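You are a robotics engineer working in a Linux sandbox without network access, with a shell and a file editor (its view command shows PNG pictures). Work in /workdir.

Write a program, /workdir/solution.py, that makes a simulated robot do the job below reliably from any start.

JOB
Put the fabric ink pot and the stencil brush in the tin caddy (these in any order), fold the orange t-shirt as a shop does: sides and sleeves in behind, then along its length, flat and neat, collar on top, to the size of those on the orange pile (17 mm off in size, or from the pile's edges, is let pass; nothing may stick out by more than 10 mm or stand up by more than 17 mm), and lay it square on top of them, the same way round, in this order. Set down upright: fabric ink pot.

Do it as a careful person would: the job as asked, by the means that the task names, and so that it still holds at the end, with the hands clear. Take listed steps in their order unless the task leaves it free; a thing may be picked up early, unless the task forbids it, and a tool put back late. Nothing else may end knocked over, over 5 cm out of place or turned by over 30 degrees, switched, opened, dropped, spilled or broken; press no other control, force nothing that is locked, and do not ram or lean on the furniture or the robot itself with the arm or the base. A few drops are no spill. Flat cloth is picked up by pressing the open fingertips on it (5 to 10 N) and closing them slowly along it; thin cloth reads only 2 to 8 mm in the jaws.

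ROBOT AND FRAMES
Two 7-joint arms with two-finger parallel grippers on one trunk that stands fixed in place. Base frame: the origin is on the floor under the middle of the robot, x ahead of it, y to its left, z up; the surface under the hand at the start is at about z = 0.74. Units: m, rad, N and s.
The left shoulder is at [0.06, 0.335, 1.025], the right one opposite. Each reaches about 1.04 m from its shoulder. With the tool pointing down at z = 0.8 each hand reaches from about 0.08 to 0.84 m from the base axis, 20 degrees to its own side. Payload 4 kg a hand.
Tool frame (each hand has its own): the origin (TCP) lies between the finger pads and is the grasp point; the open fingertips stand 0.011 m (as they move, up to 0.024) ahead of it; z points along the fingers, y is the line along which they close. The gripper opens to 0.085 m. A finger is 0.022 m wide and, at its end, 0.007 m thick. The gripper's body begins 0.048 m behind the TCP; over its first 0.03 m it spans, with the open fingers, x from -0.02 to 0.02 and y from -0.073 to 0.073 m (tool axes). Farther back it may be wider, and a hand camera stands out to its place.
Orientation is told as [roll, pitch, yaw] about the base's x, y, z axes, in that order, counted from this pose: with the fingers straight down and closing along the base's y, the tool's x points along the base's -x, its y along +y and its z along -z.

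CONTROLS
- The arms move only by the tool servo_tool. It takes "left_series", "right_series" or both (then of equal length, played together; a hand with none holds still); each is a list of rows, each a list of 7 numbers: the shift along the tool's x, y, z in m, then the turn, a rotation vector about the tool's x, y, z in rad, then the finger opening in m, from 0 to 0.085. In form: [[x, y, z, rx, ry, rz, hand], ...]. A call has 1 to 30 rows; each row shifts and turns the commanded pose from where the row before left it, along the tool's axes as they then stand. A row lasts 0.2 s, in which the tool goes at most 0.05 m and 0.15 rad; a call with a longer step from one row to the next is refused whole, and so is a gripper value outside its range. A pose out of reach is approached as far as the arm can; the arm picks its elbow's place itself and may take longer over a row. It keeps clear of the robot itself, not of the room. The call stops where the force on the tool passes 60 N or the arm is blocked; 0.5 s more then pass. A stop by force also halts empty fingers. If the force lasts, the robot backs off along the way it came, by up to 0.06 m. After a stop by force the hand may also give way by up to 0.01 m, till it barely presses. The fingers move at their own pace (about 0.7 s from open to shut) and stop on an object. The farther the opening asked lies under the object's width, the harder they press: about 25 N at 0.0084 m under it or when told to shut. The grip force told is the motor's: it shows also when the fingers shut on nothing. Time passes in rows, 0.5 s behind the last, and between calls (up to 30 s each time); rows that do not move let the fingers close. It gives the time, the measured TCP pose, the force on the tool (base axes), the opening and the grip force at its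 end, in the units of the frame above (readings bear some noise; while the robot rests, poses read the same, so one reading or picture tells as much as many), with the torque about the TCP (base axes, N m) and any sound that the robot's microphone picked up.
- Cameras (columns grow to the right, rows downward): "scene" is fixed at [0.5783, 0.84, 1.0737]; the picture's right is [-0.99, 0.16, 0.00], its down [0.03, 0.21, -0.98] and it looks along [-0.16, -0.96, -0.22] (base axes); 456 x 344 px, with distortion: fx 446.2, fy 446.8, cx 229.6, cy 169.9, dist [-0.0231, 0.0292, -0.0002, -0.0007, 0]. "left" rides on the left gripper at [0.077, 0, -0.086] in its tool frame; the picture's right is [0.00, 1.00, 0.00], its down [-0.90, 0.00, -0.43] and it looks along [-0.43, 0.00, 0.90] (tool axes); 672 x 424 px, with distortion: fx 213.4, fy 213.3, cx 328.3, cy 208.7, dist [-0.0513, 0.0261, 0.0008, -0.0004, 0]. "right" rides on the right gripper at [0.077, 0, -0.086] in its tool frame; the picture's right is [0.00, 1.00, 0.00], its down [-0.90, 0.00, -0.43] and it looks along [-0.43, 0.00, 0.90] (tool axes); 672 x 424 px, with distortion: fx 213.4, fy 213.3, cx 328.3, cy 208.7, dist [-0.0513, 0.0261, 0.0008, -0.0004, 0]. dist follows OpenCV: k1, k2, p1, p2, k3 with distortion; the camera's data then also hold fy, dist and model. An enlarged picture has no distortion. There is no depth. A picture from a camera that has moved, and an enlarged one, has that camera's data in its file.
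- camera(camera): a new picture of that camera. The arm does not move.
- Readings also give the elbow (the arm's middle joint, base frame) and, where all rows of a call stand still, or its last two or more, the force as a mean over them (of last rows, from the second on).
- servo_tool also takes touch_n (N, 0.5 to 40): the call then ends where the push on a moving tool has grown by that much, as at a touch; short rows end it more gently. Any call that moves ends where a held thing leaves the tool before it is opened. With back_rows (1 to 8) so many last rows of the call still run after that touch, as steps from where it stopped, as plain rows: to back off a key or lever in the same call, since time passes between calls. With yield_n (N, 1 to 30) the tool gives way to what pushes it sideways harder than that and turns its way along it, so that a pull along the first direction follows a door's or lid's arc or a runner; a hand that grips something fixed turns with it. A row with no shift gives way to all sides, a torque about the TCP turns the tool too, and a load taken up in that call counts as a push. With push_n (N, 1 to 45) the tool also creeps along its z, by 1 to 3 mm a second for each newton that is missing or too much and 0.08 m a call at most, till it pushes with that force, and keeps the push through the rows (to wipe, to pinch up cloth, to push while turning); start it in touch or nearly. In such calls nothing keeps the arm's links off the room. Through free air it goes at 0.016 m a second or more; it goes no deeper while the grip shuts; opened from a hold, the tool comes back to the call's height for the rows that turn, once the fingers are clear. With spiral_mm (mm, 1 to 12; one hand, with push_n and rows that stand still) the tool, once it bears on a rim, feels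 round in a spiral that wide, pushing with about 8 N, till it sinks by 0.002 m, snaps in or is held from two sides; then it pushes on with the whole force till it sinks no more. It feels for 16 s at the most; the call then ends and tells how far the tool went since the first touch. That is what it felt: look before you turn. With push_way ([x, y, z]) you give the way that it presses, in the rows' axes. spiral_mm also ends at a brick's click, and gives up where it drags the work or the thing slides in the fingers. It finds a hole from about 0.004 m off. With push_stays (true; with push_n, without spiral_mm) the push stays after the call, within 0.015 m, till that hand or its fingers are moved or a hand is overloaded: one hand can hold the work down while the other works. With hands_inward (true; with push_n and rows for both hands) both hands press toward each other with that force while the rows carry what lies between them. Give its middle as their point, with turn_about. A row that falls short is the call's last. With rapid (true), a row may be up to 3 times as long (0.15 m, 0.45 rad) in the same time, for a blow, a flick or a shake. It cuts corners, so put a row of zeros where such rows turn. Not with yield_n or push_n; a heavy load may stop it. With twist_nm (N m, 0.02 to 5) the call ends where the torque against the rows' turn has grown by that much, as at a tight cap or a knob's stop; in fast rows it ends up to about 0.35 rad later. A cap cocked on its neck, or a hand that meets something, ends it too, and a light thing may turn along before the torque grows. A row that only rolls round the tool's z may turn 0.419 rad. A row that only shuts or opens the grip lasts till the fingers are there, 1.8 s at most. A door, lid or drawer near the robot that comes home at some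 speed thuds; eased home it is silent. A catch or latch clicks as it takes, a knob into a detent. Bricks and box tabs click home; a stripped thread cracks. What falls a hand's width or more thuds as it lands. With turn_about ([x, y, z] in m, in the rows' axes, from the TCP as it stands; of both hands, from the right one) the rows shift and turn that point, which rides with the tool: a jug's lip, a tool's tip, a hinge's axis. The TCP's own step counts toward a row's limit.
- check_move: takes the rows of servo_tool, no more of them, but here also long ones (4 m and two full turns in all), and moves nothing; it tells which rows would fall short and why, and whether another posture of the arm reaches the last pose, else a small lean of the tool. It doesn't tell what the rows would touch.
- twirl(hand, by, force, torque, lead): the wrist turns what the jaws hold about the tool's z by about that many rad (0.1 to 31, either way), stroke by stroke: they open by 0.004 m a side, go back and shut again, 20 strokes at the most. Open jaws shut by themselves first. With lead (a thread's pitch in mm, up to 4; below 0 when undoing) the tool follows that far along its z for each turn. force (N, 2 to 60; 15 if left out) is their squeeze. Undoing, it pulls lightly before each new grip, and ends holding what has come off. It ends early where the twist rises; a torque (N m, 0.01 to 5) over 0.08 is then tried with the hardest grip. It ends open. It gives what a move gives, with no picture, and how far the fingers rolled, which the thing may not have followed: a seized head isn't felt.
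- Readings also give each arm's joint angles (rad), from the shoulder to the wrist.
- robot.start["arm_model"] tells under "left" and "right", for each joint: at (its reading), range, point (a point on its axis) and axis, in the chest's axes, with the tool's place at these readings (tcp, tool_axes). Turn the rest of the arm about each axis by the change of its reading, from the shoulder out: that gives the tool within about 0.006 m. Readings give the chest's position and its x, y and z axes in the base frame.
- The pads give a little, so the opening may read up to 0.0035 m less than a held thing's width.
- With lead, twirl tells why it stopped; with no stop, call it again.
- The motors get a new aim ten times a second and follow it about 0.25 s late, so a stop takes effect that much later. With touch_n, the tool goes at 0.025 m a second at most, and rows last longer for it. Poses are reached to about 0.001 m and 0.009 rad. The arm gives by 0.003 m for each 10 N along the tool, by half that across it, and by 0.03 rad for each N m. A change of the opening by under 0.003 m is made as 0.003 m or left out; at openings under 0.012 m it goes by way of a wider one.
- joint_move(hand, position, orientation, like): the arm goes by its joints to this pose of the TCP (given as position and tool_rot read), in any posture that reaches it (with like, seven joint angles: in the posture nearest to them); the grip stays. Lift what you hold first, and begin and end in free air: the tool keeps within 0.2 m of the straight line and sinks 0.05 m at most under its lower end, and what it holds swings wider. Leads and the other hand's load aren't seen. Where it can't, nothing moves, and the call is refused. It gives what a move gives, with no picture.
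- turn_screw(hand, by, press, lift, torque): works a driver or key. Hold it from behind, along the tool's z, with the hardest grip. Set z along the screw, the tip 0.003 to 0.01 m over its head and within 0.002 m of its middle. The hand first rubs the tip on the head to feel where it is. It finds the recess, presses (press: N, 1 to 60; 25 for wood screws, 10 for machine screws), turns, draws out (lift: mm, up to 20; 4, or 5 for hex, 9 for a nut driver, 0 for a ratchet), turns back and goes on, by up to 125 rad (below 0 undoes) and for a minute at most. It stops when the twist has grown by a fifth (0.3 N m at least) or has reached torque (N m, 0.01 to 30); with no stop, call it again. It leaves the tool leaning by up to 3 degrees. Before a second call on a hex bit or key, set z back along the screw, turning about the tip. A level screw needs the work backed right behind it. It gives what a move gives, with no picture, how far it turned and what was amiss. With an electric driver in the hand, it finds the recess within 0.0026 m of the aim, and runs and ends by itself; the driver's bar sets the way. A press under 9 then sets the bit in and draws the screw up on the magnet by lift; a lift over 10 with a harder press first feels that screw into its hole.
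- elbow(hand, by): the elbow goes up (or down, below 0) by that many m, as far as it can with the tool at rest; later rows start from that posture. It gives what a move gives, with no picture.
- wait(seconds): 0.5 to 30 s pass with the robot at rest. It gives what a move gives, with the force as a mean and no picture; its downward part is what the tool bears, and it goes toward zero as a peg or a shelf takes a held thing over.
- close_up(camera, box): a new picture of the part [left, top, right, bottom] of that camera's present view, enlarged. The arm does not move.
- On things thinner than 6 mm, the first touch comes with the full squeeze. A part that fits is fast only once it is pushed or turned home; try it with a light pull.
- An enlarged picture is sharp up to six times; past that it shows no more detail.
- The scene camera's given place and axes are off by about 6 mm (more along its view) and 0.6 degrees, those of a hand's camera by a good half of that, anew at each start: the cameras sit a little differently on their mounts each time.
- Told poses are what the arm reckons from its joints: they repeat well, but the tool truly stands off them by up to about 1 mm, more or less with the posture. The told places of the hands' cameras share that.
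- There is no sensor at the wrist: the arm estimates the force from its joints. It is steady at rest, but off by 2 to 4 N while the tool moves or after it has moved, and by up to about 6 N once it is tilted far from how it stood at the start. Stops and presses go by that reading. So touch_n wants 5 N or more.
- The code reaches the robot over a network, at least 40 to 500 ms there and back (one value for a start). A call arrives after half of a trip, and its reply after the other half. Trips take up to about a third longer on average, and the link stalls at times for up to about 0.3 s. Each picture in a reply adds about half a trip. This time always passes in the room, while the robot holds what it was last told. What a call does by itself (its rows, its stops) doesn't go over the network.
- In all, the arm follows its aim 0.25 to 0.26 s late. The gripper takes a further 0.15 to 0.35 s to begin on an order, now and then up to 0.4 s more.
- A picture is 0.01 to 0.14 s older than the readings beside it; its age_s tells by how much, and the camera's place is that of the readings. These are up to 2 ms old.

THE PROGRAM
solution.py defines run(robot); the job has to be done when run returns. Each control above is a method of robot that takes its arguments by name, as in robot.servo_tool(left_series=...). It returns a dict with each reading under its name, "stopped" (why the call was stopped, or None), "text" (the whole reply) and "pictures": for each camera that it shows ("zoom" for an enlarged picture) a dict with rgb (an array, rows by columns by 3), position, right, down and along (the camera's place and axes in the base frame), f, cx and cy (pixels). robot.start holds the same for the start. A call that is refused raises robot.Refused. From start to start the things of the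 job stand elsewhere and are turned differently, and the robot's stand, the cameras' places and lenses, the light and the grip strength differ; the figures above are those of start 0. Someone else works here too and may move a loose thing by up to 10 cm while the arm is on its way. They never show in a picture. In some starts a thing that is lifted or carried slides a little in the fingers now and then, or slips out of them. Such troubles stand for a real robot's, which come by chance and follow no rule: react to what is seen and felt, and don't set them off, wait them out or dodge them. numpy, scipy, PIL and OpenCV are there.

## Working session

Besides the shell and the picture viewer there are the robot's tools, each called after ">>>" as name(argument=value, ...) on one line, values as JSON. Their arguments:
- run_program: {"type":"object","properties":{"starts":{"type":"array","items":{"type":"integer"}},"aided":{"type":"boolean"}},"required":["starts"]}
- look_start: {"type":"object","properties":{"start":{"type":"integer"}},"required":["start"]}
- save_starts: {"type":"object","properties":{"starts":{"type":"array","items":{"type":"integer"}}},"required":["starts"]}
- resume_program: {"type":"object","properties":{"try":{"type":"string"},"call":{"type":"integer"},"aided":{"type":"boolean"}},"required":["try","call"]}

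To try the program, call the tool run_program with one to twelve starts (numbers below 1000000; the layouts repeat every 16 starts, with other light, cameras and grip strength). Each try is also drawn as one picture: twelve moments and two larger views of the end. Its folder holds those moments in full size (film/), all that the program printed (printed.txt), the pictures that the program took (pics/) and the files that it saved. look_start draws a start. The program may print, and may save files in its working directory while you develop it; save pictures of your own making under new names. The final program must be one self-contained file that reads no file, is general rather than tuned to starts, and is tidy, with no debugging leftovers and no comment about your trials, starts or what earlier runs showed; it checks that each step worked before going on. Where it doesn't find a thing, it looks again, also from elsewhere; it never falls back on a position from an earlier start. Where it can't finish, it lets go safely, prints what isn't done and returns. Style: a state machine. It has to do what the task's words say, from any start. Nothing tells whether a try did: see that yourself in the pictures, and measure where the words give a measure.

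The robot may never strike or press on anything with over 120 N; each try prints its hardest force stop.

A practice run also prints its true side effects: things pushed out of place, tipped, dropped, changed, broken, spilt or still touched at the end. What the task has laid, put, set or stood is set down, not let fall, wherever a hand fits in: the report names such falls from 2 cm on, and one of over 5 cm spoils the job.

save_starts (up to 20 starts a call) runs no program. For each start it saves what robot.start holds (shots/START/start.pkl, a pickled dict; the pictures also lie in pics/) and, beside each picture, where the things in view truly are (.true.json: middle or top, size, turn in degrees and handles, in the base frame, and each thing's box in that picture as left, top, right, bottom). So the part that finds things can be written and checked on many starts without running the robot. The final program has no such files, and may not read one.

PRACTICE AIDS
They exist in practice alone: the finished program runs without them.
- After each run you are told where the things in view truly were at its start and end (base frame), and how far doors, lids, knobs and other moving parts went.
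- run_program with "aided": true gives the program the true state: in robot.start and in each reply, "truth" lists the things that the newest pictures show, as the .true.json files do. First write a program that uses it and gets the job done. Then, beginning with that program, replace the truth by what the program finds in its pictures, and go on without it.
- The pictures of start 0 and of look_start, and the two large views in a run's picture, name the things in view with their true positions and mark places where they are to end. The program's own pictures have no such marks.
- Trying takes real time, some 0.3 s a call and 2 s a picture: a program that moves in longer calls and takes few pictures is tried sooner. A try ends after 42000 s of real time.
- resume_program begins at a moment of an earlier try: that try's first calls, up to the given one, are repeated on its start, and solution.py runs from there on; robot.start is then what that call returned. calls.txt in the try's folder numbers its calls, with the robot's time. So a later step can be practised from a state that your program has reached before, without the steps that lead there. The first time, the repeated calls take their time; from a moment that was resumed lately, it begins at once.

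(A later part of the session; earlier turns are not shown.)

```bash
cd /workdir; cat src/p5_job.py
```

```text
# ---------------------------------------------------------------- the job

OUTLOOKS = (                     # where the two cameras look to take in the whole table
    {"left": (0.655, 0.22), "right": (0.655, -0.17)},
    {"left": (0.62, 0.32), "right": (0.70, -0.1)},
    {"left": (0.70, 0.14), "right": (0.62, -0.26)},
)
RESTS = {"left": Aim(np.array([0.53, 0.48, TABLE_Z + 0.3]), hand_axes(), OPEN),
         "right": Aim(np.array([0.6, -0.37, TABLE_Z + 0.38]), hand_axes(), OPEN)}

TRIES_PER_THING = 8
LOW_CARRY = 0.02                 # how high things are carried over the table
HIGH_CARRY = 0.051               # and over the caddy's rim
PILE_NAP = 0.006                 # a folded shirt bears this much above the level of its print

SIDE_PINCH = 0.04                # jaw opening that gathers the shirt's front and back
SIDE_PINCH_READS = 0.0033        # what the jaws read at least when they have both
MIDDLE_PINCH = 0.068             # the same for these and the folded-in sides under them
MIDDLE_PINCH_READS = 0.0048
WIDER = (0.0, 0.006, 0.012)      # added to these openings, try by try
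HEM_INSET = 0.025                # from the hem to the one pinch of a side fold
COLLAR_INSET = 0.04              # from the collar's tips to the other
BEND_TAKES = 0.022               # of the shirt's length, where it is folded across
FIRST_FOLD = (0.004, -0.006)     # beyond half the pile's width, at the hem and at the collar
STRIP = (0.005, -0.01)           # the same for the whole width: the shoulders roll out while it hangs
SPREAD = {"left": 0.047, "right": -0.052}      # where the hands take the strip, from its middle line
SQUEEZE = 0.01                   # how far each comes in while it hangs, so that its sides stay shut
RUN_UP = 0.455                   # from the pile's middle to that of the strip, sideways
HANG_REACH = 0.2                 # from the fold's place on the pile to where the open end comes down
LEAST_TURN, MOST_TURN = 1.6, 4.5  # by which a shirt that lies askew is turned and laid anew
LAYINGS = 3


class Grip(NamedTuple):
    """How a hand takes a pot or brush; it leans about the line along which its jaws close."""
    hand: str
    turn: float
    lean: float

    def aim(self, thing, back=0.0, lift=0.0, opening=None):
        axes = hand_axes(self.turn, self.lean)
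        point = thing.point(thing.kind.hold)
        if not thing.upright:
            point = tips_at(np.r_[point[:2], TABLE_Z + 0.003], axes).position
        return {self.hand: Aim(point + lift * UP - back * axes[:, 2], axes, opening)}

    def carried(self, thing, place):
        """The grip and the thing, once the thing is at a frame's place and the hand turned as the frame."""
        frame = replace(place, yaw=thing.frame.yaw + place.yaw - self.turn)
        return self._replace(turn=place.yaw), replace(thing, frame=frame)


def side_hold(frame, half, u, v, z, turn, tilt=0.0, leans=(0.0, 0.0), opening=None, **more):
    """Both hands on a line along the shirt, `half` from its middle, the left at the collar's end."""
    yaw = frame.yaw + turn
    centre, along = frame.point(u, v, TABLE_Z + z), half * heading(yaw)
    return {"left": tips_at(centre + along, hand_axes(yaw, leans[0], tilt, flipped=True), opening),
            "right": tips_at(centre - along, hand_axes(yaw, leans[1], tilt), opening), **more}


def middle_hold(frame, z, tilt=0.0, squeeze=0.0, leans=None, opening=None, **more):
    """Both hands on a line across the shirt (the frame's v), each nearer to the other by `squeeze`.

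    Both lean to the left, the left one more, to clear each other and what stands right of the pile.
    """
    places = {hand: frame.point(v=v - squeeze * np.sign(v), z=z) for hand, v in SPREAD.items()}
    leans = leans or (43 + 260 * squeeze, 9 - 400 * squeeze)
    return {**{hand: tips_at(places[hand], hand_axes(frame.yaw - 90, lean, tilt), opening)
               for hand, lean in zip(HANDS, leans)}, **more}


class Job:
    """Each state is a method that does one step, checks it and returns the next state."""

    def __init__(self, robot):
        self.arms = Arms(robot)
        self.to_fetch = [POT, BRUSH]
        self.to_do = ["fold the t-shirt", "lay it square on the pile"]
        self.tries = self.more_lean = self.layings = 0
        self.shirt_at = self.shirt = self.pile = self.caddy = None
        self.thing = self.grip = self.floor = self.sag = None
        self.laid_at = self.fold_line = self.crease = self.target = None

    def run(self):
        state = self.survey
        while state:
            try:
                state = state()
            except Trouble as trouble:
                state = self.recover(state, trouble)
        left = [f"put the {kind.name} in the caddy" for kind in self.to_fetch] + self.to_do
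        print("Not done: " + "; ".join(left) + "." if left else "The job is done.")

    def recover(self, state, trouble):
        """Lets go safely. A pot or brush is then looked for anew; other trouble ends the job."""
        print(f"{state.__name__}: {trouble}")
        try:
            self.let_go()
        except Trouble as further:
            print(f"let_go: {further}")
            return None
        return self.locate if self.pile and self.to_fetch and self.tries < TRIES_PER_THING else None

    def let_go(self):
        """Lowers what is held until it is borne, opens, and lifts the hands that are low."""
        arms = self.arms
        arms.call("wait", seconds=1.0)
        holding = [hand for hand in HANDS if arms.holds(hand)]
        if holding:
            drop = min(arms.aim(hand).position[2] for hand in holding) - TABLE_Z - TIP_AHEAD
            arms.feel({hand: Aim(arms.aim(hand).position - drop * UP) for hand in holding}, force=7)
        low = [hand for hand in HANDS if arms.aim(hand).position[2] < TABLE_Z + 0.14]
        if low or holding:
            self.open_and_withdraw(set(low + holding))

    def open_and_withdraw(self, hands):
        arms = self.arms
        arms.move({hand: Aim(opening=min(OPEN, max(arms.asked[hand], arms.width(hand) + 0.012))) for hand in hands})
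        arms.move({hand: Aim(arms.aim(hand).position - 0.11 * arms.aim(hand).axes[:, 2]) for hand in hands}, step=0.025)

    # -- looking

    def outlook(self, places):
        for hand in sorted(HANDS, key=lambda hand: self.arms.aim(hand).position[2]):
            self.arms.swing(hand, camera_over(places[hand], 0.53, lean=12))
        return [self.arms.look(hand) for hand in HANDS]

    def cloth_from_above(self, point, z=CLOTH_Z, **camera):
        """The outline of the cloth at a point; if it is not all seen, it is looked at from elsewhere."""
        for shift in (0.0, 0.025, -0.025):
            self.arms.move({"right": camera_over(point[:2] + [shift, -abs(shift)], **camera)})
            outline = self.arms.look("right").cloth_at(point, z)
            if outline is not None:
                return outline
        raise Trouble("the cloth is not wholly in view")

    def survey(self):
        """Finds the shirt, the pile and the caddy, and trues the cameras on the shirt."""
        arms = self.arms
        for places in OUTLOOKS:
            views = self.outlook(places)
            patches = [convex(outline) for outline, _ in views[1].cloth_outlines(CLOTH_Z) if area(outline) > 0.015]
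            self.caddy = find_caddy(views[1], Frame(*places["right"]), 0.35)
            if len(patches) >= 2 and self.caddy:
                break
        else:
            raise Trouble("the t-shirt, the pile and the caddy are not all found")
        self.shirt_at, pile_at = ((patch.min(0) + patch.max(0)) / 2 for patch in patches[:2])

        arms.swing("left", RESTS["left"])
        arms.move({"right": camera_over(self.shirt_at - [0.1, 0.05], 0.34, turn=-80)})
        views.append(arms.look("right"))
        arms.move(*({"right": camera_over(self.shirt_at - [0.08, 0], 0.34, turn)} for turn in (0, 90)))
        views.append(arms.look("right"))
        arms.mounts, disagreement = fit_mounts(views, patches[0])
        if disagreement > 0.0015:
            raise Trouble("the cameras' pictures do not agree")

        arms.swing("right", camera_over(pile_at + [0, 0.16], 0.38))
        aside = arms.look("right")
        arms.move({"right": camera_over(pile_at, 0.38)})
        level = height_of_cloth(arms.look("right"), aside, patches[1])
        outline = self.cloth_from_above(pile_at, level - 0.004, height=0.38)
        self.pile = measure_stack(outline, 0.0, level + PILE_NAP)
        return self.locate

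    # -- the pot and the brush

    def in_caddy(self, thing):
        return self.caddy.distance(thing.point()) < -CADDY_WALL - 0.008 and (thing.upright or thing.kind is not POT)

    def locate(self):
        kind = self.to_fetch[0]
        self.tries += 1
        for places in OUTLOOKS:
            self.thing = find_thing(kind, self.outlook(places), self.shirt_at, 0.55)
            if self.thing:
                return self.next_thing if self.in_caddy(self.thing) else self.approach
        raise Trouble(f"the {kind.name} is not found")

    def choose_grip(self):
        """The right hand, which reaches the caddy, if it reaches the thing too; else the left."""
        thing = self.thing
        if thing.kind is POT and not thing.upright:
            raise Trouble("the pot lies on its side")
        for hand in reversed(HANDS):
            facing = azimuth(thing.point() - self.arms.shoulder(hand))
            if not thing.upright:
                choices = [(wrap(thing.frame.yaw - facing, 180) + facing, 15)]
            elif self.pile.distance(thing.point()) < 0.1:
                choices = [(self.pile.frame.yaw + 90, 15)]
            else:
                choices = [(facing, lean) for lean in (15, 30, 40)]
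            for grip in (Grip(hand, *choice) for choice in choices):
                if all(self.arms.reaches(hand, grip.aim(thing, back, lift)[hand]) for back, lift in ((0.14, 0), (0, 0.03))):
                    return grip
        raise Trouble(f"the {thing.kind.name} is out of reach")

    def approach(self):
        """Comes near in two steps and looks at each, as the thing may have been moved."""
        arms, kind = self.arms, self.thing.kind
        for _ in range(4):
            self.grip = self.choose_grip()
            idle = next(hand for hand in HANDS if hand != self.grip.hand)
            arms.swing(idle, RESTS[idle], elbow_out=-5)
            arms.swing(self.grip.hand, self.grip.aim(self.thing, 0.14)[self.grip.hand], -20 if idle == "left" else 0)
            for back in (0.12, 0.06):
                arms.move(self.grip.aim(self.thing, back, opening=2 * kind.radius + 0.027))
                seen = find_thing(kind, [arms.look(self.grip.hand)], self.thing.point(), 0.13, self.thing.upright)
                if seen is None:
                    raise Trouble(f"the {kind.name} is not where it was")
                shift = np.linalg.norm(seen.point(kind.hold) - self.thing.point(kind.hold))
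                turn = 0.0 if seen.upright else wrap(seen.frame.yaw - self.thing.frame.yaw, 180)
                self.thing, self.grip = seen, self.grip._replace(turn=self.grip.turn + turn)
                if shift > 0.02 or abs(turn) > 20:
                    break
            else:
                return self.take
            arms.move({self.grip.hand: Aim(arms.aim(self.grip.hand).position + (0.14 - back) * UP)})
        raise Trouble(f"the {kind.name} does not stay in one place")

    def take(self):
        arms, hand, kind = self.arms, self.grip.hand, self.thing.kind
        arms.move(self.grip.aim(self.thing, back=0.055))
        if arms.feel(self.grip.aim(self.thing), force=10) > 0.008:
            raise Trouble(f"something is in the way at the {kind.name}")
        arms.move({**self.grip.aim(self.thing)}, jaws(2 * kind.radius - 0.012, [hand], rows=3))
        if abs(arms.width(hand) - 2 * kind.radius) > 0.007:
            raise Trouble(f"the jaws have not closed on the {kind.name}")
        self.sag = 0.0
        return self.carry_to_caddy if hand == "right" else self.carry_across

    def carry(self, place, *lifts):
        """Takes the thing straight to a place, low unless the pile or the caddy is in the way."""
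        way = np.linspace(self.thing.point(), place.point(), 20)
        room = min(panel.distance(point) for panel in (self.pile, self.caddy) for point in way)
        lift = LOW_CARRY if room > self.thing.kind.radius + 0.008 else HIGH_CARRY
        start = self.grip.aim(self.thing, lift=lift + self.sag)
        self.grip, self.thing = self.grip.carried(self.thing, place)
        self.arms.move(start, *(self.grip.aim(self.thing, lift=height + self.sag) for height in (lift, *lifts)), step=0.03)
        if not self.arms.holds(self.grip.hand):
            raise Trouble(f"the {self.thing.kind.name} has slipped from the hand")

    def carry_across(self):
        """Brings the thing to the bare table beside the pile, where the right hand reaches it."""
        self.carry(self.pile.frame.moved(-0.02, self.pile.width / 2 + 0.049, turn=-25))
        self.floor = TABLE_Z
        return self.set_down

    def carry_to_caddy(self):
        """Looks at the caddy and the held thing from beside it; what has slid far is set down and taken anew."""
        beside = self.pile.frame.local(self.caddy.frame.point())[0] - 0.055, self.pile.width / 2 + 0.06
        self.carry(self.pile.frame.moved(*beside), HIGH_CARRY)
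        view = self.arms.look("right")
        self.caddy = find_caddy(view, self.caddy.frame, 0.11) or self.caddy
        if self.thing.upright:
            held = replace(self.thing, frame=replace(self.thing.frame, yaw=self.grip.turn), floor=TABLE_Z + HIGH_CARRY)
            self.sag = max(0.0, sag_of(held, view) - 0.004)
            if self.sag > 0.011:
                return self.carry_across
        if self.thing.kind is POT:
            place = self.caddy.frame.moved(0.018, -0.034)
        elif self.thing.upright:
            place = self.caddy.frame.moved(0.022, 0.036)
        else:
            place = self.caddy.frame.moved(0.0, 0.031, turn=38)
        self.carry(place)
        self.floor = CADDY_FLOOR_Z
        return self.set_down

    def set_down(self):
        """Lowers the thing until it is borne and lets go of it; not if it is borne too high up."""
        below = self.grip.aim(self.thing, lift=self.floor - TABLE_Z - 0.005)
        if all(self.arms.feel(below, force) > 0.018 + self.sag for force in (6, 9)):
            if self.floor == TABLE_Z:
                raise Trouble("something is in the way on the table")
            return self.carry_across
        self.open_and_withdraw([self.grip.hand])
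        return self.check_caddy if self.floor > TABLE_Z else self.locate

    def check_caddy(self):
        self.arms.move({"right": camera_over(self.caddy.frame.point(), 0.3)})
        view = self.arms.look("right")
        seen = find_thing(self.thing.kind, [view], self.thing.point(), 0.04, self.thing.upright)
        return self.next_thing if seen and self.in_caddy(seen) else self.locate

    def next_thing(self):
        self.to_fetch.pop(0)
        self.tries = 0
        return self.locate if self.to_fetch else self.pinch_first_side

    # -- the shirt

    def pinch(self, hold, height, opening, reads, force):
        """Presses the open fingertips on the cloth and shuts them, again where they catch too little.

        `hold` gives the station of both hands for a height over the table.
        """
        arms, hands = self.arms, HANDS
        for wider in WIDER:
            def only(z, **more):
                return {**{hand: hold(z)[hand]._replace(opening=opening + wider) for hand in hands}, **more}

            arms.move(only(height + 0.04), only(height, step=0.02))
            arms.press(jaws(opening + wider, hands, rows=2), jaws(0.0, hands, rows=3), force=force)
            hands = [hand for hand in hands if arms.width(hand) < reads]
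            if not hands or wider == WIDER[-1]:
                break
            arms.press(jaws(opening + wider, hands, rows=4), force=force)      # smooths out what was gathered
        if any(arms.width(hand) < 0.75 * reads for hand in hands):
            raise Trouble("the fingers do not catch all the layers of the cloth")

    def check_held(self):
        if not all(self.arms.holds(hand) for hand in HANDS):
            raise Trouble("the cloth has slipped from a hand")

    def side_hold(self, frame, *station, **more):
        return side_hold(frame, (self.shirt.length - HEM_INSET - COLLAR_INSET) / 2, *station, **more)

    def slant(self, offsets):
        """The angle of a line with these offsets at the hem and at the collar."""
        return np.degrees((offsets[1] - offsets[0]) / self.shirt.length)

    def pinch_first_side(self):
        """Pinches the line of the left fold at the hem and at the shoulder."""
        arms = self.arms
        arms.swing("left", RESTS["left"])
        point, camera = self.shirt_at - [0, 0.06], {"height": 0.55, "lean": 15}
        arms.swing("right", camera_over(point, **camera))
        self.shirt = measure_shirt(self.cloth_from_above(point, **camera))
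        if self.shirt is None or abs(wrap(self.shirt.frame.yaw - self.pile.frame.yaw)) > 30:
            raise Trouble("the t-shirt does not lie open with its collar away from the robot")
        self.fold_line = self.shirt.frame.moved((HEM_INSET - COLLAR_INSET) / 2, self.pile.width / 2 + np.mean(FIRST_FOLD),
                                                self.slant(FIRST_FOLD))

        def hold(z):
            return self.side_hold(self.fold_line, 0, 0, z, 0, leans=(25 + self.more_lean, 10 + self.more_lean))

        while self.more_lean < 10 and not arms.reaches("left", hold(0.11)["left"]):
            self.more_lean += 5
        arms.swing("right", RESTS["right"])
        arms.swing("left", hold(0.11)["left"], elbow_out=30)
        arms.swing("right", hold(0.11)["right"], elbow_out=5)
        self.pinch(hold, 0.007, SIDE_PINCH, SIDE_PINCH_READS, force=7)
        return self.fold_first_side

    def fold_first_side(self):
        """Hangs the shirt from that line, turns it crosswise and lays it face up on its folded-in side."""
        hem = self.shirt.foot
        aside = self.pile.frame.y + RUN_UP - hem.y

        def hold(u, v, z, turn=90, tilt=-10, leans=(10, 0), **more):
            return self.side_hold(hem, u, v, z, turn, tilt, leans, **more)

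        rising = [hold(u, v + share * aside, z, turn, tilt, np.add(leans, self.more_lean)) for u, v, share, z, turn, tilt, leans in (
            (0.205, 0.036, 0.05, 0.14, 12, 0, (25, 10)), (0.195, 0.022, 0.15, 0.2, 28, -6, (22, 10)),
            (0.185, 0.008, 0.3, 0.26, 45, -12, (20, 10)), (0.185, 0.005, 0.5, 0.31, 60, -21, (18, 8)),
            (0.185, 0.003, 0.75, 0.36, 75, -30, (15, 5)))]
        self.arms.move(*rising, hold(0.265, aside, 0.375, tilt=-40), hold(0.42, aside, 0.35, tilt=-42), step=0.03)
        self.check_held()
        self.arms.move(*(hold(u, aside, z, tilt=tilt) for u, z, tilt in (
            (0.4, 0.335, -42), (0.26, 0.16, -36), (0.19, 0.1, -30), (0.11, 0.08, -23), (0.05, 0.05, -16), (0.02, 0.017, -10))), step=0.028)
        self.arms.move(jaws(0.022), hold(0.01, aside, 0.07, step=0.02), hold(0.08, aside + 0.04, 0.2, tilt=0),
                       {"left": hold(0.08, aside + 0.17, 0.26, tilt=0, opening=OPEN)["left"]})
        self.laid_at = hem.moved(0.105, aside, turn=90)
        return self.pinch_second_side

    def pinch_second_side(self):
        """Pinches the line that lies the pile's width beyond the first fold."""
        outline = self.cloth_from_above(self.laid_at.point(v=-0.06), height=0.47, lean=12)
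        offset, slope = side_line(outline, self.laid_at, 1, (-0.18, 0.16))
        edge = self.laid_at.moved(v=offset, turn=np.degrees(slope))
        u, v = edge.local(outline).T
        hem = np.median(u[(u < -0.1) & (v < -0.02) & (v > -self.pile.width)])
        if abs(slope) > 0.1 or v.max() > 0.02 or abs(u.max() - hem - self.shirt.length) > 0.03:
            raise Trouble("the first side is not folded in neatly")
        self.fold_line = edge.moved(hem + (self.shirt.length + HEM_INSET - COLLAR_INSET) / 2,
                                    0.001 - self.pile.width - np.mean(STRIP), -self.slant(STRIP))

        def hold(z):
            return self.side_hold(self.fold_line, 0, 0, z, 0)

        self.arms.move({"right": hold(0.2)["right"]}, hold(0.12))
        self.pinch(hold, 0.007, SIDE_PINCH, SIDE_PINCH_READS, force=7)
        return self.fold_second_side

    def fold_second_side(self):
        """Lifts that line until the side hangs free, and lays it back with the side drawn under."""
        def hold(v, z, tilt=0, u=0, **more):
            return self.side_hold(self.fold_line, u, v, z, 0, tilt, **more)

        self.arms.move(hold(0.05, 0.11), hold(0.13, 0.16), hold(0.18, 0.165), hold(0.165, 0.15),
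                       hold(0.04, 0.045, 10), hold(0.005, 0.017, 12), step=0.023)
        self.check_held()
        self.arms.move(jaws(0.022), hold(-0.005, 0.07, 12, step=0.02), hold(0.09, 0.2, u=0.04),
                       {"left": hold(0.11, 0.26, u=0.17, opening=OPEN)["left"]})
        self.laid_at = self.fold_line.moved(v=self.pile.width / 2)
        return self.pinch_middle

    def pinch_middle(self):
        """Pinches all the layers of the strip on the line where it is to be folded across."""
        arms = self.arms
        strip = measure_strip(self.cloth_from_above(self.laid_at.point(), CLOTH_Z + 0.005, height=0.34), self.laid_at.yaw)
        if abs(strip.width - self.pile.width - np.mean(STRIP)) > 0.02 or abs(strip.length - self.shirt.length) > 0.03:
            raise Trouble("the sides are not folded in neatly")
        self.crease = strip.foot.moved(u=self.shirt.length - self.pile.length - BEND_TAKES)

        def hold(z):
            return middle_hold(self.crease, TABLE_Z + z)

        left = arms.aim("left")
        arms.move({"left": Aim(axes=about("z", 90) @ left.axes), "right": Aim(self.crease.point(-0.18, -0.06, TABLE_Z + 0.22))})
        for hand, aside, elbow_out in (("left", 0.07, 25), ("right", -0.18, 15)):
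            aim = hold(0.14)[hand]
            arms.swing(hand, aim._replace(position=aim.position + aside * heading(self.crease.yaw)), elbow_out)
        arms.move({**jaws(MIDDLE_PINCH, rows=4)}, hold(0.11))
        self.pinch(hold, 0.011, MIDDLE_PINCH, MIDDLE_PINCH_READS, force=8)
        return self.draw_onto_pile

    def draw_onto_pile(self):
        """Lifts the fold until the halves lie back to back, and draws them up over the pile's left edge."""
        crease, pile = self.crease, self.pile.frame
        way = ((crease.moved(-0.02), 0.066, 0), (crease.moved(-0.08), 0.11, 0), (crease.moved(-0.14, -0.003, 4), 0.12, 0),
               (pile.moved(0.022, 0.19, 102), 0.12, -5), (pile.moved(0.04, 0.11, 94), 0.125, -12),
               (pile.moved(0.04, 0.04, 84), 0.14, -18), (pile.moved(0.035, 0.0, 80), 0.155, -20),
               (pile.moved(0.03, -0.024, 78), 0.168, -21))
        self.arms.move(*(middle_hold(frame, TABLE_Z + z, tilt) for frame, z, tilt in way), step=0.028)
        self.check_held()
        self.target = pile.moved(u=0.0165 - self.pile.length / 2)
        return self.turn_onto_pile

    def over_pile(self, u, height, tilt, squeeze=0.0, **more):
        """Both hands at a height over the pile, `u` beyond the place where the fold is to lie."""
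        return middle_hold(self.target.moved(u=u), self.pile.top + height, tilt, squeeze, **more)

    def laying_way(self):
        """From where the open end just clears the pile's far end to where the shirt lies flat."""
        return [self.over_pile(0.155, 0.163, 24, 0.8 * SQUEEZE), self.over_pile(0.025, 0.043, 17, 0.1 * SQUEEZE),
                self.over_pile(0.0, 0.02, 15)]

    def lay(self, *lifting):
        hanging = self.over_pile(HANG_REACH, 0.218, 26, SQUEEZE, step=0.045, turn=0.148)
        self.arms.move(*lifting, hanging, *self.laying_way(), step=0.028)
        self.check_held()
        self.layings += 1
        return self.square_up

    def turn_onto_pile(self):
        """Lifts the shirt just clear, turns its collar end away from the robot and lays it down."""
        return self.lay(*(middle_hold(self.pile.frame.moved(*place), self.pile.top + height, tilt, squeeze, step=0.045, turn=0.148)
                          for *place, height, tilt, squeeze in ((0.045, 0.002, 62, 0.21, -10, 0.6 * SQUEEZE),
                                                                (0.085, 0.008, 30, 0.222, 10, SQUEEZE))))

    def square_up(self):
        """Still holding the fold, looks whether the collar's end lies to one side; if so, lays it anew."""
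        skew = overhang(self.arms.look("left"), self.pile, 1) - overhang(self.arms.look("right"), self.pile, -1)
        yaw = self.target.yaw - np.degrees(0.8 * skew / HANG_REACH)
        yaw = np.clip(yaw, self.pile.frame.yaw - MOST_TURN, self.pile.frame.yaw + MOST_TURN)
        if abs(yaw - self.target.yaw) < LEAST_TURN or self.layings == LAYINGS:
            return self.release
        lifting = self.laying_way()[1::-1]
        self.target = replace(self.target, yaw=yaw)
        return self.lay(*lifting, self.over_pile(HANG_REACH, 0.225, 26, SQUEEZE))

    def release(self):
        """Lets go, and pats down the fold where it was pinched."""
        def pat(height, **more):
            return self.over_pile(0.008, height, 10, -0.023, leans=(48, 21), opening=0.02, **more)

        self.arms.move(jaws(0.03), self.over_pile(-0.023, 0.073, 15, step=0.02), pat(0.073), pat(0.023, step=0.02))
        self.arms.press(jaws(0.02, rows=2), force=10)
        self.arms.move(pat(0.08))
        self.to_do.remove("fold the t-shirt")
        return self.inspect

    def inspect(self):
        """With the hands clear, measures the folded shirt against the pile under it."""
        self.arms.move({"left": tips_at(self.pile.frame.point(-0.04, 0.45, TABLE_Z + 0.22), hand_axes(-90, 25), OPEN),
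                        "right": camera_over(self.pile.frame.point(), 0.36, turn=-90)})
        outline = self.cloth_from_above(self.pile.frame.point(), self.pile.top + 0.012, height=0.41)
        if max(self.pile.distance(point) for point in convex(outline)) > 0.017:
            raise Trouble("the t-shirt stands out over the pile")
        self.to_do.remove("lay it square on the pile")
        return None


def run(robot):
    Job(robot).run()
```

```bash
cd /workdir; cat src/p4_arms.py; cat dev/x12.py; cat dev/hook.py
```

```text
# ---------------------------------------------------------------- the arms

class Aim(NamedTuple):
    """Where a hand is to go; what is None stays as it is."""
    position: np.ndarray = None
    axes: np.ndarray = None
    opening: float = None


def tips_at(point, axes, opening=None):
    """The aim that brings the fingertips to a point; a leaning finger's lower corner to its level."""
    corner = FINGER_HALF_WIDTH * abs(axes[2, 0])
    return Aim(point + corner * UP - TIP_AHEAD * axes[:, 2], axes, opening)


def camera_over(point, height, turn=0.0, lean=5.5):
    """The aim that centres the part of a hand's picture that is clear of the fingers on a point.

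    With the usual lean the camera then stands right over the point; with more it stands back.
    """
    axes = hand_axes(turn, lean)
    back = height * (np.tan(np.radians(19.5 + lean)) - np.tan(np.radians(30.5 - lean))) / 2
    camera = np.array([point[0], point[1], TABLE_Z + height]) - back * heading(turn)
    return Aim(camera - axes @ CAMERA_IN_TOOL, axes, OPEN)


def jaws(opening, hands=HANDS, rows=1):
    return {**{hand: Aim(opening=opening) for hand in hands}, "rows": rows}


class Arms:
    """Moves the hands through stations: dicts of an Aim for each hand, and maybe "step" or "rows"."""

    def __init__(self, robot):
        self.robot = robot
        self.readings = dict(robot.start)
        self.asked = {hand: min(OPEN, robot.start[hand + "_grip_width"]) for hand in HANDS}
        self.mounts = {hand: np.zeros(6) for hand in HANDS}

    def call(self, control, **arguments):
        try:
            reply = getattr(self.robot, control)(**arguments)
        except self.robot.Refused as refusal:
            raise Trouble(f"{control} was refused: {refusal}") from refusal
        self.readings.update(reply)
        return reply

    def aim(self, hand):
        """The hand as it stands."""
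        axes = Rotation.from_euler("xyz", self.readings[hand + "_tool_rot"]).as_matrix() @ FINGERS_DOWN
        return Aim(np.array(self.readings[hand + "_position"], float), axes, self.asked[hand])

    def fingertips(self, hand):
        position, axes, _ = self.aim(hand)
        return position + TIP_AHEAD * axes[:, 2]

    def width(self, hand):
        return self.readings[hand + "_grip_width"]

    def holds(self, hand):
        return self.width(hand) > self.asked[hand] + 0.002

    def look(self, hand):
        picture = self.call("camera", camera=hand)["pictures"][hand]
        return View(hand, picture, self.width(hand), self.mounts[hand])

    def poses_through(self, stations, step):
        """For each row, the aims of the hands that the stations name."""
        now = {hand: self.aim(hand) for hand in HANDS if any(hand in station for station in stations)}
        poses = []
        for station in stations:
            goal = {hand: Aim(*(old if new is None else new for old, new in zip(aim, station.get(hand, Aim()))))
                    for hand, aim in now.items()}
            turns = {hand: Rotation.from_matrix(now[hand].axes.T @ goal[hand].axes).as_rotvec() for hand in now}
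            needs = [np.linalg.norm(goal[hand].position - now[hand].position) / station.get("step", step) for hand in now]
            needs += [np.linalg.norm(turn) / station.get("turn", 0.13) for turn in turns.values()]
            count = max(station.get("rows", 1), int(np.ceil(max(needs) - 1e-6)))
            for share in np.arange(1, count + 1) / count:
                poses.append({hand: Aim(aim.position + share * (goal[hand].position - aim.position),
                                        aim.axes @ Rotation.from_rotvec(share * turns[hand]).as_matrix(),
                                        aim.opening + share * (goal[hand].opening - aim.opening))
                              for hand, aim in now.items()})
            now = goal
        return poses

    def play(self, poses, **options):
        """Sends the poses as rows. Returns why the robot stopped, or None."""
        last = {hand: self.aim(hand) for hand in poses[0]}
        for first in range(0, len(poses), 30):
            series = {hand + "_series": [] for hand in last}
            for pose in poses[first:first + 30]:
                for hand, aim in pose.items():
                    shift = last[hand].axes.T @ (aim.position - last[hand].position)
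                    turn = Rotation.from_matrix(last[hand].axes.T @ aim.axes).as_rotvec()
                    self.asked[hand] = float(np.clip(aim.opening, 0.0, OPEN))
                    series[hand + "_series"].append([*shift.tolist(), *turn.tolist(), self.asked[hand]])
                    last[hand] = aim
            stopped = self.call("servo_tool", **series, **options)["stopped"]
            if stopped:
                return stopped
        return None

    def miss(self, pose):
        return max(np.linalg.norm(self.aim(hand).position - aim.position) for hand, aim in pose.items())

    def move(self, *stations, step=0.04, **options):
        """Goes through the stations and comes to rest at the last."""
        poses = self.poses_through((*stations, {"rows": 2}), step)
        stopped = self.play(poses, **options)
        if stopped or self.miss(poses[-1]) > 0.015:
            raise Trouble(stopped or "a hand did not get where it was sent")

    def feel(self, station, force):
        """Goes slowly toward a station until a hand touches something. Returns the way that is left."""
        poses = self.poses_through([station], 0.005)
        self.play(poses, touch_n=force)
        return self.miss(poses[-1])

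    def press(self, *stations, force):
        stopped = self.play(self.poses_through(stations, 0.04), push_n=force)
        if stopped:
            raise Trouble(stopped)

    def forward(self, hand, angles):
        """The TCP, the tool's axes and a point on each joint, at these joint angles."""
        model = self.robot.start["arm_model"][hand]
        axes, shift, joints = np.eye(3), np.array(self.robot.start["chest position"], float), []
        for angle, at, point, axis in zip(angles, model["at"], np.array(model["point"]), np.array(model["axis"])):
            joints.append(axes @ point + shift)
            turn = cv2.Rodrigues(axis * (angle - at))[0]
            shift, axes = shift + axes @ (point - turn @ point), axes @ turn
        return axes @ model["tcp"] + shift, axes @ np.array(model["tool_axes"]).T, np.array(joints)

    def shoulder(self, hand):
        return self.forward(hand, self.readings[hand + "_joint angles"])[2][1]

    def reaches(self, hand, aim):
        """Whether the wrist can stand where this aim needs it with the elbow still bent."""
        tcp, _, joints = self.forward(hand, self.readings[hand + "_joint angles"])
        shoulder, elbow, wrist = joints[[1, 3, 5]]
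        needed = aim.position - np.linalg.norm(tcp - wrist) * aim.axes[:, 2]
        return np.linalg.norm(needed - shoulder) < np.linalg.norm(elbow - shoulder) + np.linalg.norm(wrist - elbow) - 0.03

    def swing(self, hand, aim, elbow_out=0.0):
        """Goes to an aim by the joints, in the elbow-up posture, swivelled outward by `elbow_out`."""
        if self.miss({hand: aim}) < 0.002:
            return
        swivel = np.radians(elbow_out if hand == "left" else -elbow_out)

        def error(angles):
            tcp, axes, joints = self.forward(hand, angles)
            reach = (joints[5] - joints[1]) / np.linalg.norm(joints[5] - joints[1])
            side = np.cross(UP, reach) / np.linalg.norm(np.cross(UP, reach))
            elbow = joints[3] - joints[1]
            return np.r_[tcp - aim.position, 0.3 * cv2.Rodrigues(axes.T @ aim.axes)[0].ravel(),
                         0.1 * (np.arctan2(elbow @ side, elbow @ np.cross(reach, side)) - swivel)]

        limits = [-3, -2.1, -3, 0.05, -3, 0.02, -6], [3, 2.1, 3, 2.5, 3, 2.0, 6]
        like = wrap(least_squares(error, [0, 0.7, 0, 1.4, 0, 1.0, 0], bounds=limits, max_nfev=60).x, 2 * np.pi)
        orientation = Rotation.from_matrix(aim.axes @ FINGERS_DOWN).as_euler("xyz")
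        stopped = self.call("joint_move", hand=hand, position=aim.position.tolist(),
                            orientation=orientation.tolist(), like=like.tolist())["stopped"]
        if stopped or self.miss({hand: aim}) > 0.015:
            raise Trouble(stopped or "a hand did not get where it was sent")

FIRST_FOLD=(0.004,-0.012); STRIP=(0.005,-0.020)
# name, extra left opening, left spread after the pinch, less lean at the pinch
VAR=[('A',0,0.047,0),('B',0.01,0.041,0),('C',0,0.047,21)]; V=VAR[0]
LESS=[0]; _mh=middle_hold
def middle_hold(frame,z,tilt=0.0,squeeze=0.0,leans=None,**k):
    if LESS[0] and leans is None: leans=(43-LESS[0],9-LESS[0])
    return _mh(frame,z,tilt,squeeze,leans,**k)
_pm=Job.pinch_middle
def _p(s):
    LESS[0]=V[3]
    if V[3]: SPREAD['left']=0.043; SPREAD['right']=-0.049
    r=_pm(s); SPREAD['left']=V[2] if not V[3] else 0.043; return r
_p.__name__='pinch_middle'; Job.pinch_middle=_p
def _pinch(self, hold, height, opening, reads, force):
    arms, hands = self.arms, HANDS
    extra={'left':V[1] if opening>0.06 else 0,'right':0}
    for wider in WIDER:
        op={h:min(OPEN,opening+wider+extra[h]) for h in HANDS}
        def only(z, **more):
            return {**{hand: hold(z)[hand]._replace(opening=op[hand]) for hand in hands}, **more}
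        J=lambda n:{**{h:Aim(opening=op[h]) for h in hands},'rows':n}
        arms.move(only(height + 0.04), only(height, step=0.02))
        arms.press(J(2), jaws(0.0, hands, rows=3), force=force)
        hands = [hand for hand in hands if arms.width(hand) < reads]
        if not hands or wider == WIDER[-1]: break
        arms.press(J(4), force=force)
    if any(arms.width(hand) < 0.75 * reads for hand in hands):
        raise Trouble("the fingers do not catch all the layers of the cloth")
Job.pinch=_pinch
def _d(self):
    crease, pile = self.crease, self.pile.frame
    TRACK(self,'pinched',crease)
    way = ((crease.moved(-0.02), 0.066, 0), (crease.moved(-0.08), 0.11, 0), (crease.moved(-0.14, -0.003, 4), 0.12, 0),
           (pile.moved(0.022, 0.19, 102), 0.12, -5), (pile.moved(0.04, 0.11, 94), 0.125, -12),
           (pile.moved(0.04, 0.04, 84), 0.14, -18), (pile.moved(0.035, 0.0, 80), 0.155, -20),
           (pile.moved(0.03, -0.024, 78), 0.168, -21))
    S=[]
    for (frame,z,tilt),k in zip(way,(1,1,0.9,0.65,0.45,0.3,0.15,0.05)):
        LESS[0]=V[3]*k; S.append(middle_hold(frame, TABLE_Z + z, tilt))
    LESS[0]=0
    self.arms.move(*S, step=0.028)
    self.check_held()
    TRACK(self,'climbed',way[-1][0])
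    self.target = pile.moved(u=0.0165 - self.pile.length / 2)
    return self.turn_onto_pile
_d.__name__='draw_onto_pile'; Job.draw_onto_pile=_d
def TRACK(*a): pass
#RUN
_wrap('draw_onto_pile'); _spy('overhang')
def TRACK(s,tag,frame):
    s.arms.call('camera',camera='scene'); t=TRUE(s,'orange t-shirt')
    if t:
        f=lambda p:np.c_[frame.local(np.array(p).reshape(-1,3)),np.array(p).reshape(-1,3)[:,2]-0.74]*1e3
        LOG('    TRACK',tag,f(t['own_corners']).round().astype(int).tolist(),f(t['neck']).round().astype(int).tolist(),f(t['corners']).round().astype(int).tolist(),t['top_z'],s.arms.width('left'),s.arms.width('right'))
_sq=Job.square_up
def _s(s):
    LOG('    HELD',s.arms.width('left'),s.arms.width('right'),'yaw',s.target.yaw-s.pile.frame.yaw)
    return _sq(s)
_s.__name__='square_up'; Job.square_up=_s
_lk=Arms.look
def _look(a,hand):
    v=_lk(a,hand)
    if _ST[0]=='square_up' and hand=='left': SHIRT(JOB,f'lay{JOB.layings}')
    return v
Arms.look=_look
def run(robot):
    global V,JOB
    i=2 if START() in(0,3,6,10) else 0 if START() in(1,4,7,13) else 1; V=VAR[i]; LOG('VAR',i,V)
    JOB=Job(robot); JOB.run()


# ======================= dev hook
import time as _t, pickle as _pk
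_T0=_t.time(); _N=[0]; STOP_AT=None; SHOTS=True
def LOG(*a): open('log.txt','a').write(' '.join(map(str,a))+'\n')
np.set_printoptions(precision=4,suppress=True,linewidth=200)
_call=Arms.call
def _logged(s,control,**k):
    _N[0]+=1
    try: r=_call(s,control,**k)
    except Trouble as e: LOG('   REFUSED',e); raise
    d=s.readings; hs=[h for h in HANDS if h+'_series' in k or k.get('hand')==h]
    LOG(f"  [{_N[0]}] t={d['clock']:.1f} {control} {k.get('camera','')}",{a:k[a] for a in('touch_n','push_n') if a in k} or '',(r.get('stopped') or '')[:100])
    for h in hs: LOG('      ',h[0],np.round(d[h+'_position'],4),'F',d[h+'_wrist_force'],'w',d[h+'_grip_width'],'el',np.round(d[h+'_elbow'],2),'q',np.round(d[h+'_joint angles'],1))
    for l in r['text'].split('\n'):
        if 'reach' in l or 'sound' in l or 'short' in l: LOG('       !!',l[:200])
    return r
Arms.call=_logged
def TRUE(job,name,top=False):
    L=[t for t in job.arms.readings.get('truth') or [] if t['name']==name]
    return L[0] if L else None
def ZOOM(job,lo,hi,cam='scene'):
    p=job.arms.robot.start['pictures'][cam]; d=np.array([[x,y,z] for x in(lo[0],hi[0]) for y in(lo[1],hi[1]) for z in(lo[2],hi[2])])-p['position']; z=d@p['along']
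    u=p['f']*(d@p['right'])/z+p['cx']; v=p['f']*(d@p['down'])/z+p['cy']; H,W=p['rgb'].shape[:2]
    job.arms.call('close_up',camera=cam,box=[int(max(0,u.min()-10)),int(max(0,v.min()-10)),int(min(W,u.max()+10)),int(min(H,v.max()+10))])
def _fmt(x):
    if isinstance(x,Frame): return f'({x.x:.4f},{x.y:.4f},{x.yaw:.1f})'
    if isinstance(x,Panel): return f'{_fmt(x.frame)} {x.length:.4f}x{x.width:.4f} top {x.top:.3f}'
    if isinstance(x,Thing): return f'{x.kind.name} {_fmt(x.frame)} up={x.upright}'
    return str(x)
def _spy(name):
    f=globals()[name]
    def g(*a,**k):
        r=f(*a,**k); LOG('    =',name,_fmt(r)); return r
    globals()[name]=g
for _n in ('measure_shirt','measure_strip','measure_stack','find_caddy','find_thing','sag_of','height_of_cloth','fit_mounts'): _spy(_n)
def SHIRT(job,tag):
    t=TRUE(job,'orange t-shirt')
    if t: LOG('    TRUTH',tag,{k:t[k] for k in('corners','top_z','own_corners','neck') if k in t})
def _wrap(name):
    f=getattr(Job,name)
    def g(s):
        LOG(f'STATE {name} call={_N[0]} real={_t.time()-_T0:.0f}')
        if name==STOP_AT: return None
        _ST[0]=name
        if name=='take':
            t=TRUE(s,s.thing.kind.name); LOG('    TAKE',_fmt(s.thing),s.grip,t and (t['centre'],t['yaw']))
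        if SHOTS and name in("inspect",):
            c=s.pile.frame.point(z=0.74)
            ZOOM(s,c+([0,-0.1,0.02] if name=='lay_on_pile' else [-0.15,-0.13,0]),c+([0.25,0.1,0.3] if name=='lay_on_pile' else [0.15,0.13,0.11]))
        r=f(s)
        if name in('pinch_first_side','pinch_second_side','pinch_middle'): LOG('    PINCH',name,s.arms.width('left'),s.arms.width('right'))
        return r
    g.__name__=name; setattr(Job,name,g)
for _n in STATES if 'STATES' in globals() else ('survey locate approach take carry_across carry_to_caddy set_down check_caddy next_thing pinch_first_side fold_first_side pinch_second_side fold_second_side pinch_middle draw_onto_pile turn_onto_pile square_up release inspect').split(): _wrap(_n)
import os as _os
def TICKET(name):
    for i in range(99):
        try: _os.mkdir(f'/workdir/tmp/tickets/{name}_{i}'); return i
        except FileExistsError: pass
import re as _re
def START(): return int(_re.search(r'start(\d+)',_os.getcwd()).group(1))
def RESUME(robot,run,holding=True):
    s=open(f'/workdir/runs/{run}_start{START()}/log.txt').read(); job=Job(robot)
    a=_re.findall(r'array\(\[(.*?)\]\)',s[s.index('= fit_mounts'):],_re.S)[:2]
    job.arms.mounts=dict(zip(HANDS,[np.array([float(v) for v in x.split(',')]) for x in a]))
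    def panel(n):
        v=[float(x) for x in _re.findall(n+r' \((\S+),(\S+),(\S+)\) (\S+)x(\S+) top (\S+)',s)[0]]; return Panel(Frame(*v[:3]),*v[3:])
    job.pile=panel('measure_stack'); job.shirt=panel('measure_shirt'); job.target=job.pile.frame; job.to_fetch=[]
    if holding: job.arms.asked={h:0.0 for h in HANDS}
    return job
_ST=['']
_cfa=Job.cloth_from_above
def _cfa2(s,*a,**k):
    try: return _cfa(s,*a,**k)
    finally:
        if _ST[0] in('pinch_second_side','pinch_middle','inspect'): SHIRT(s,_ST[0])
Job.cloth_from_above=_cfa2
def STATE(name):
    def d(f): f.__name__=name; setattr(Job,name,f); _wrap(name)
    return d
```

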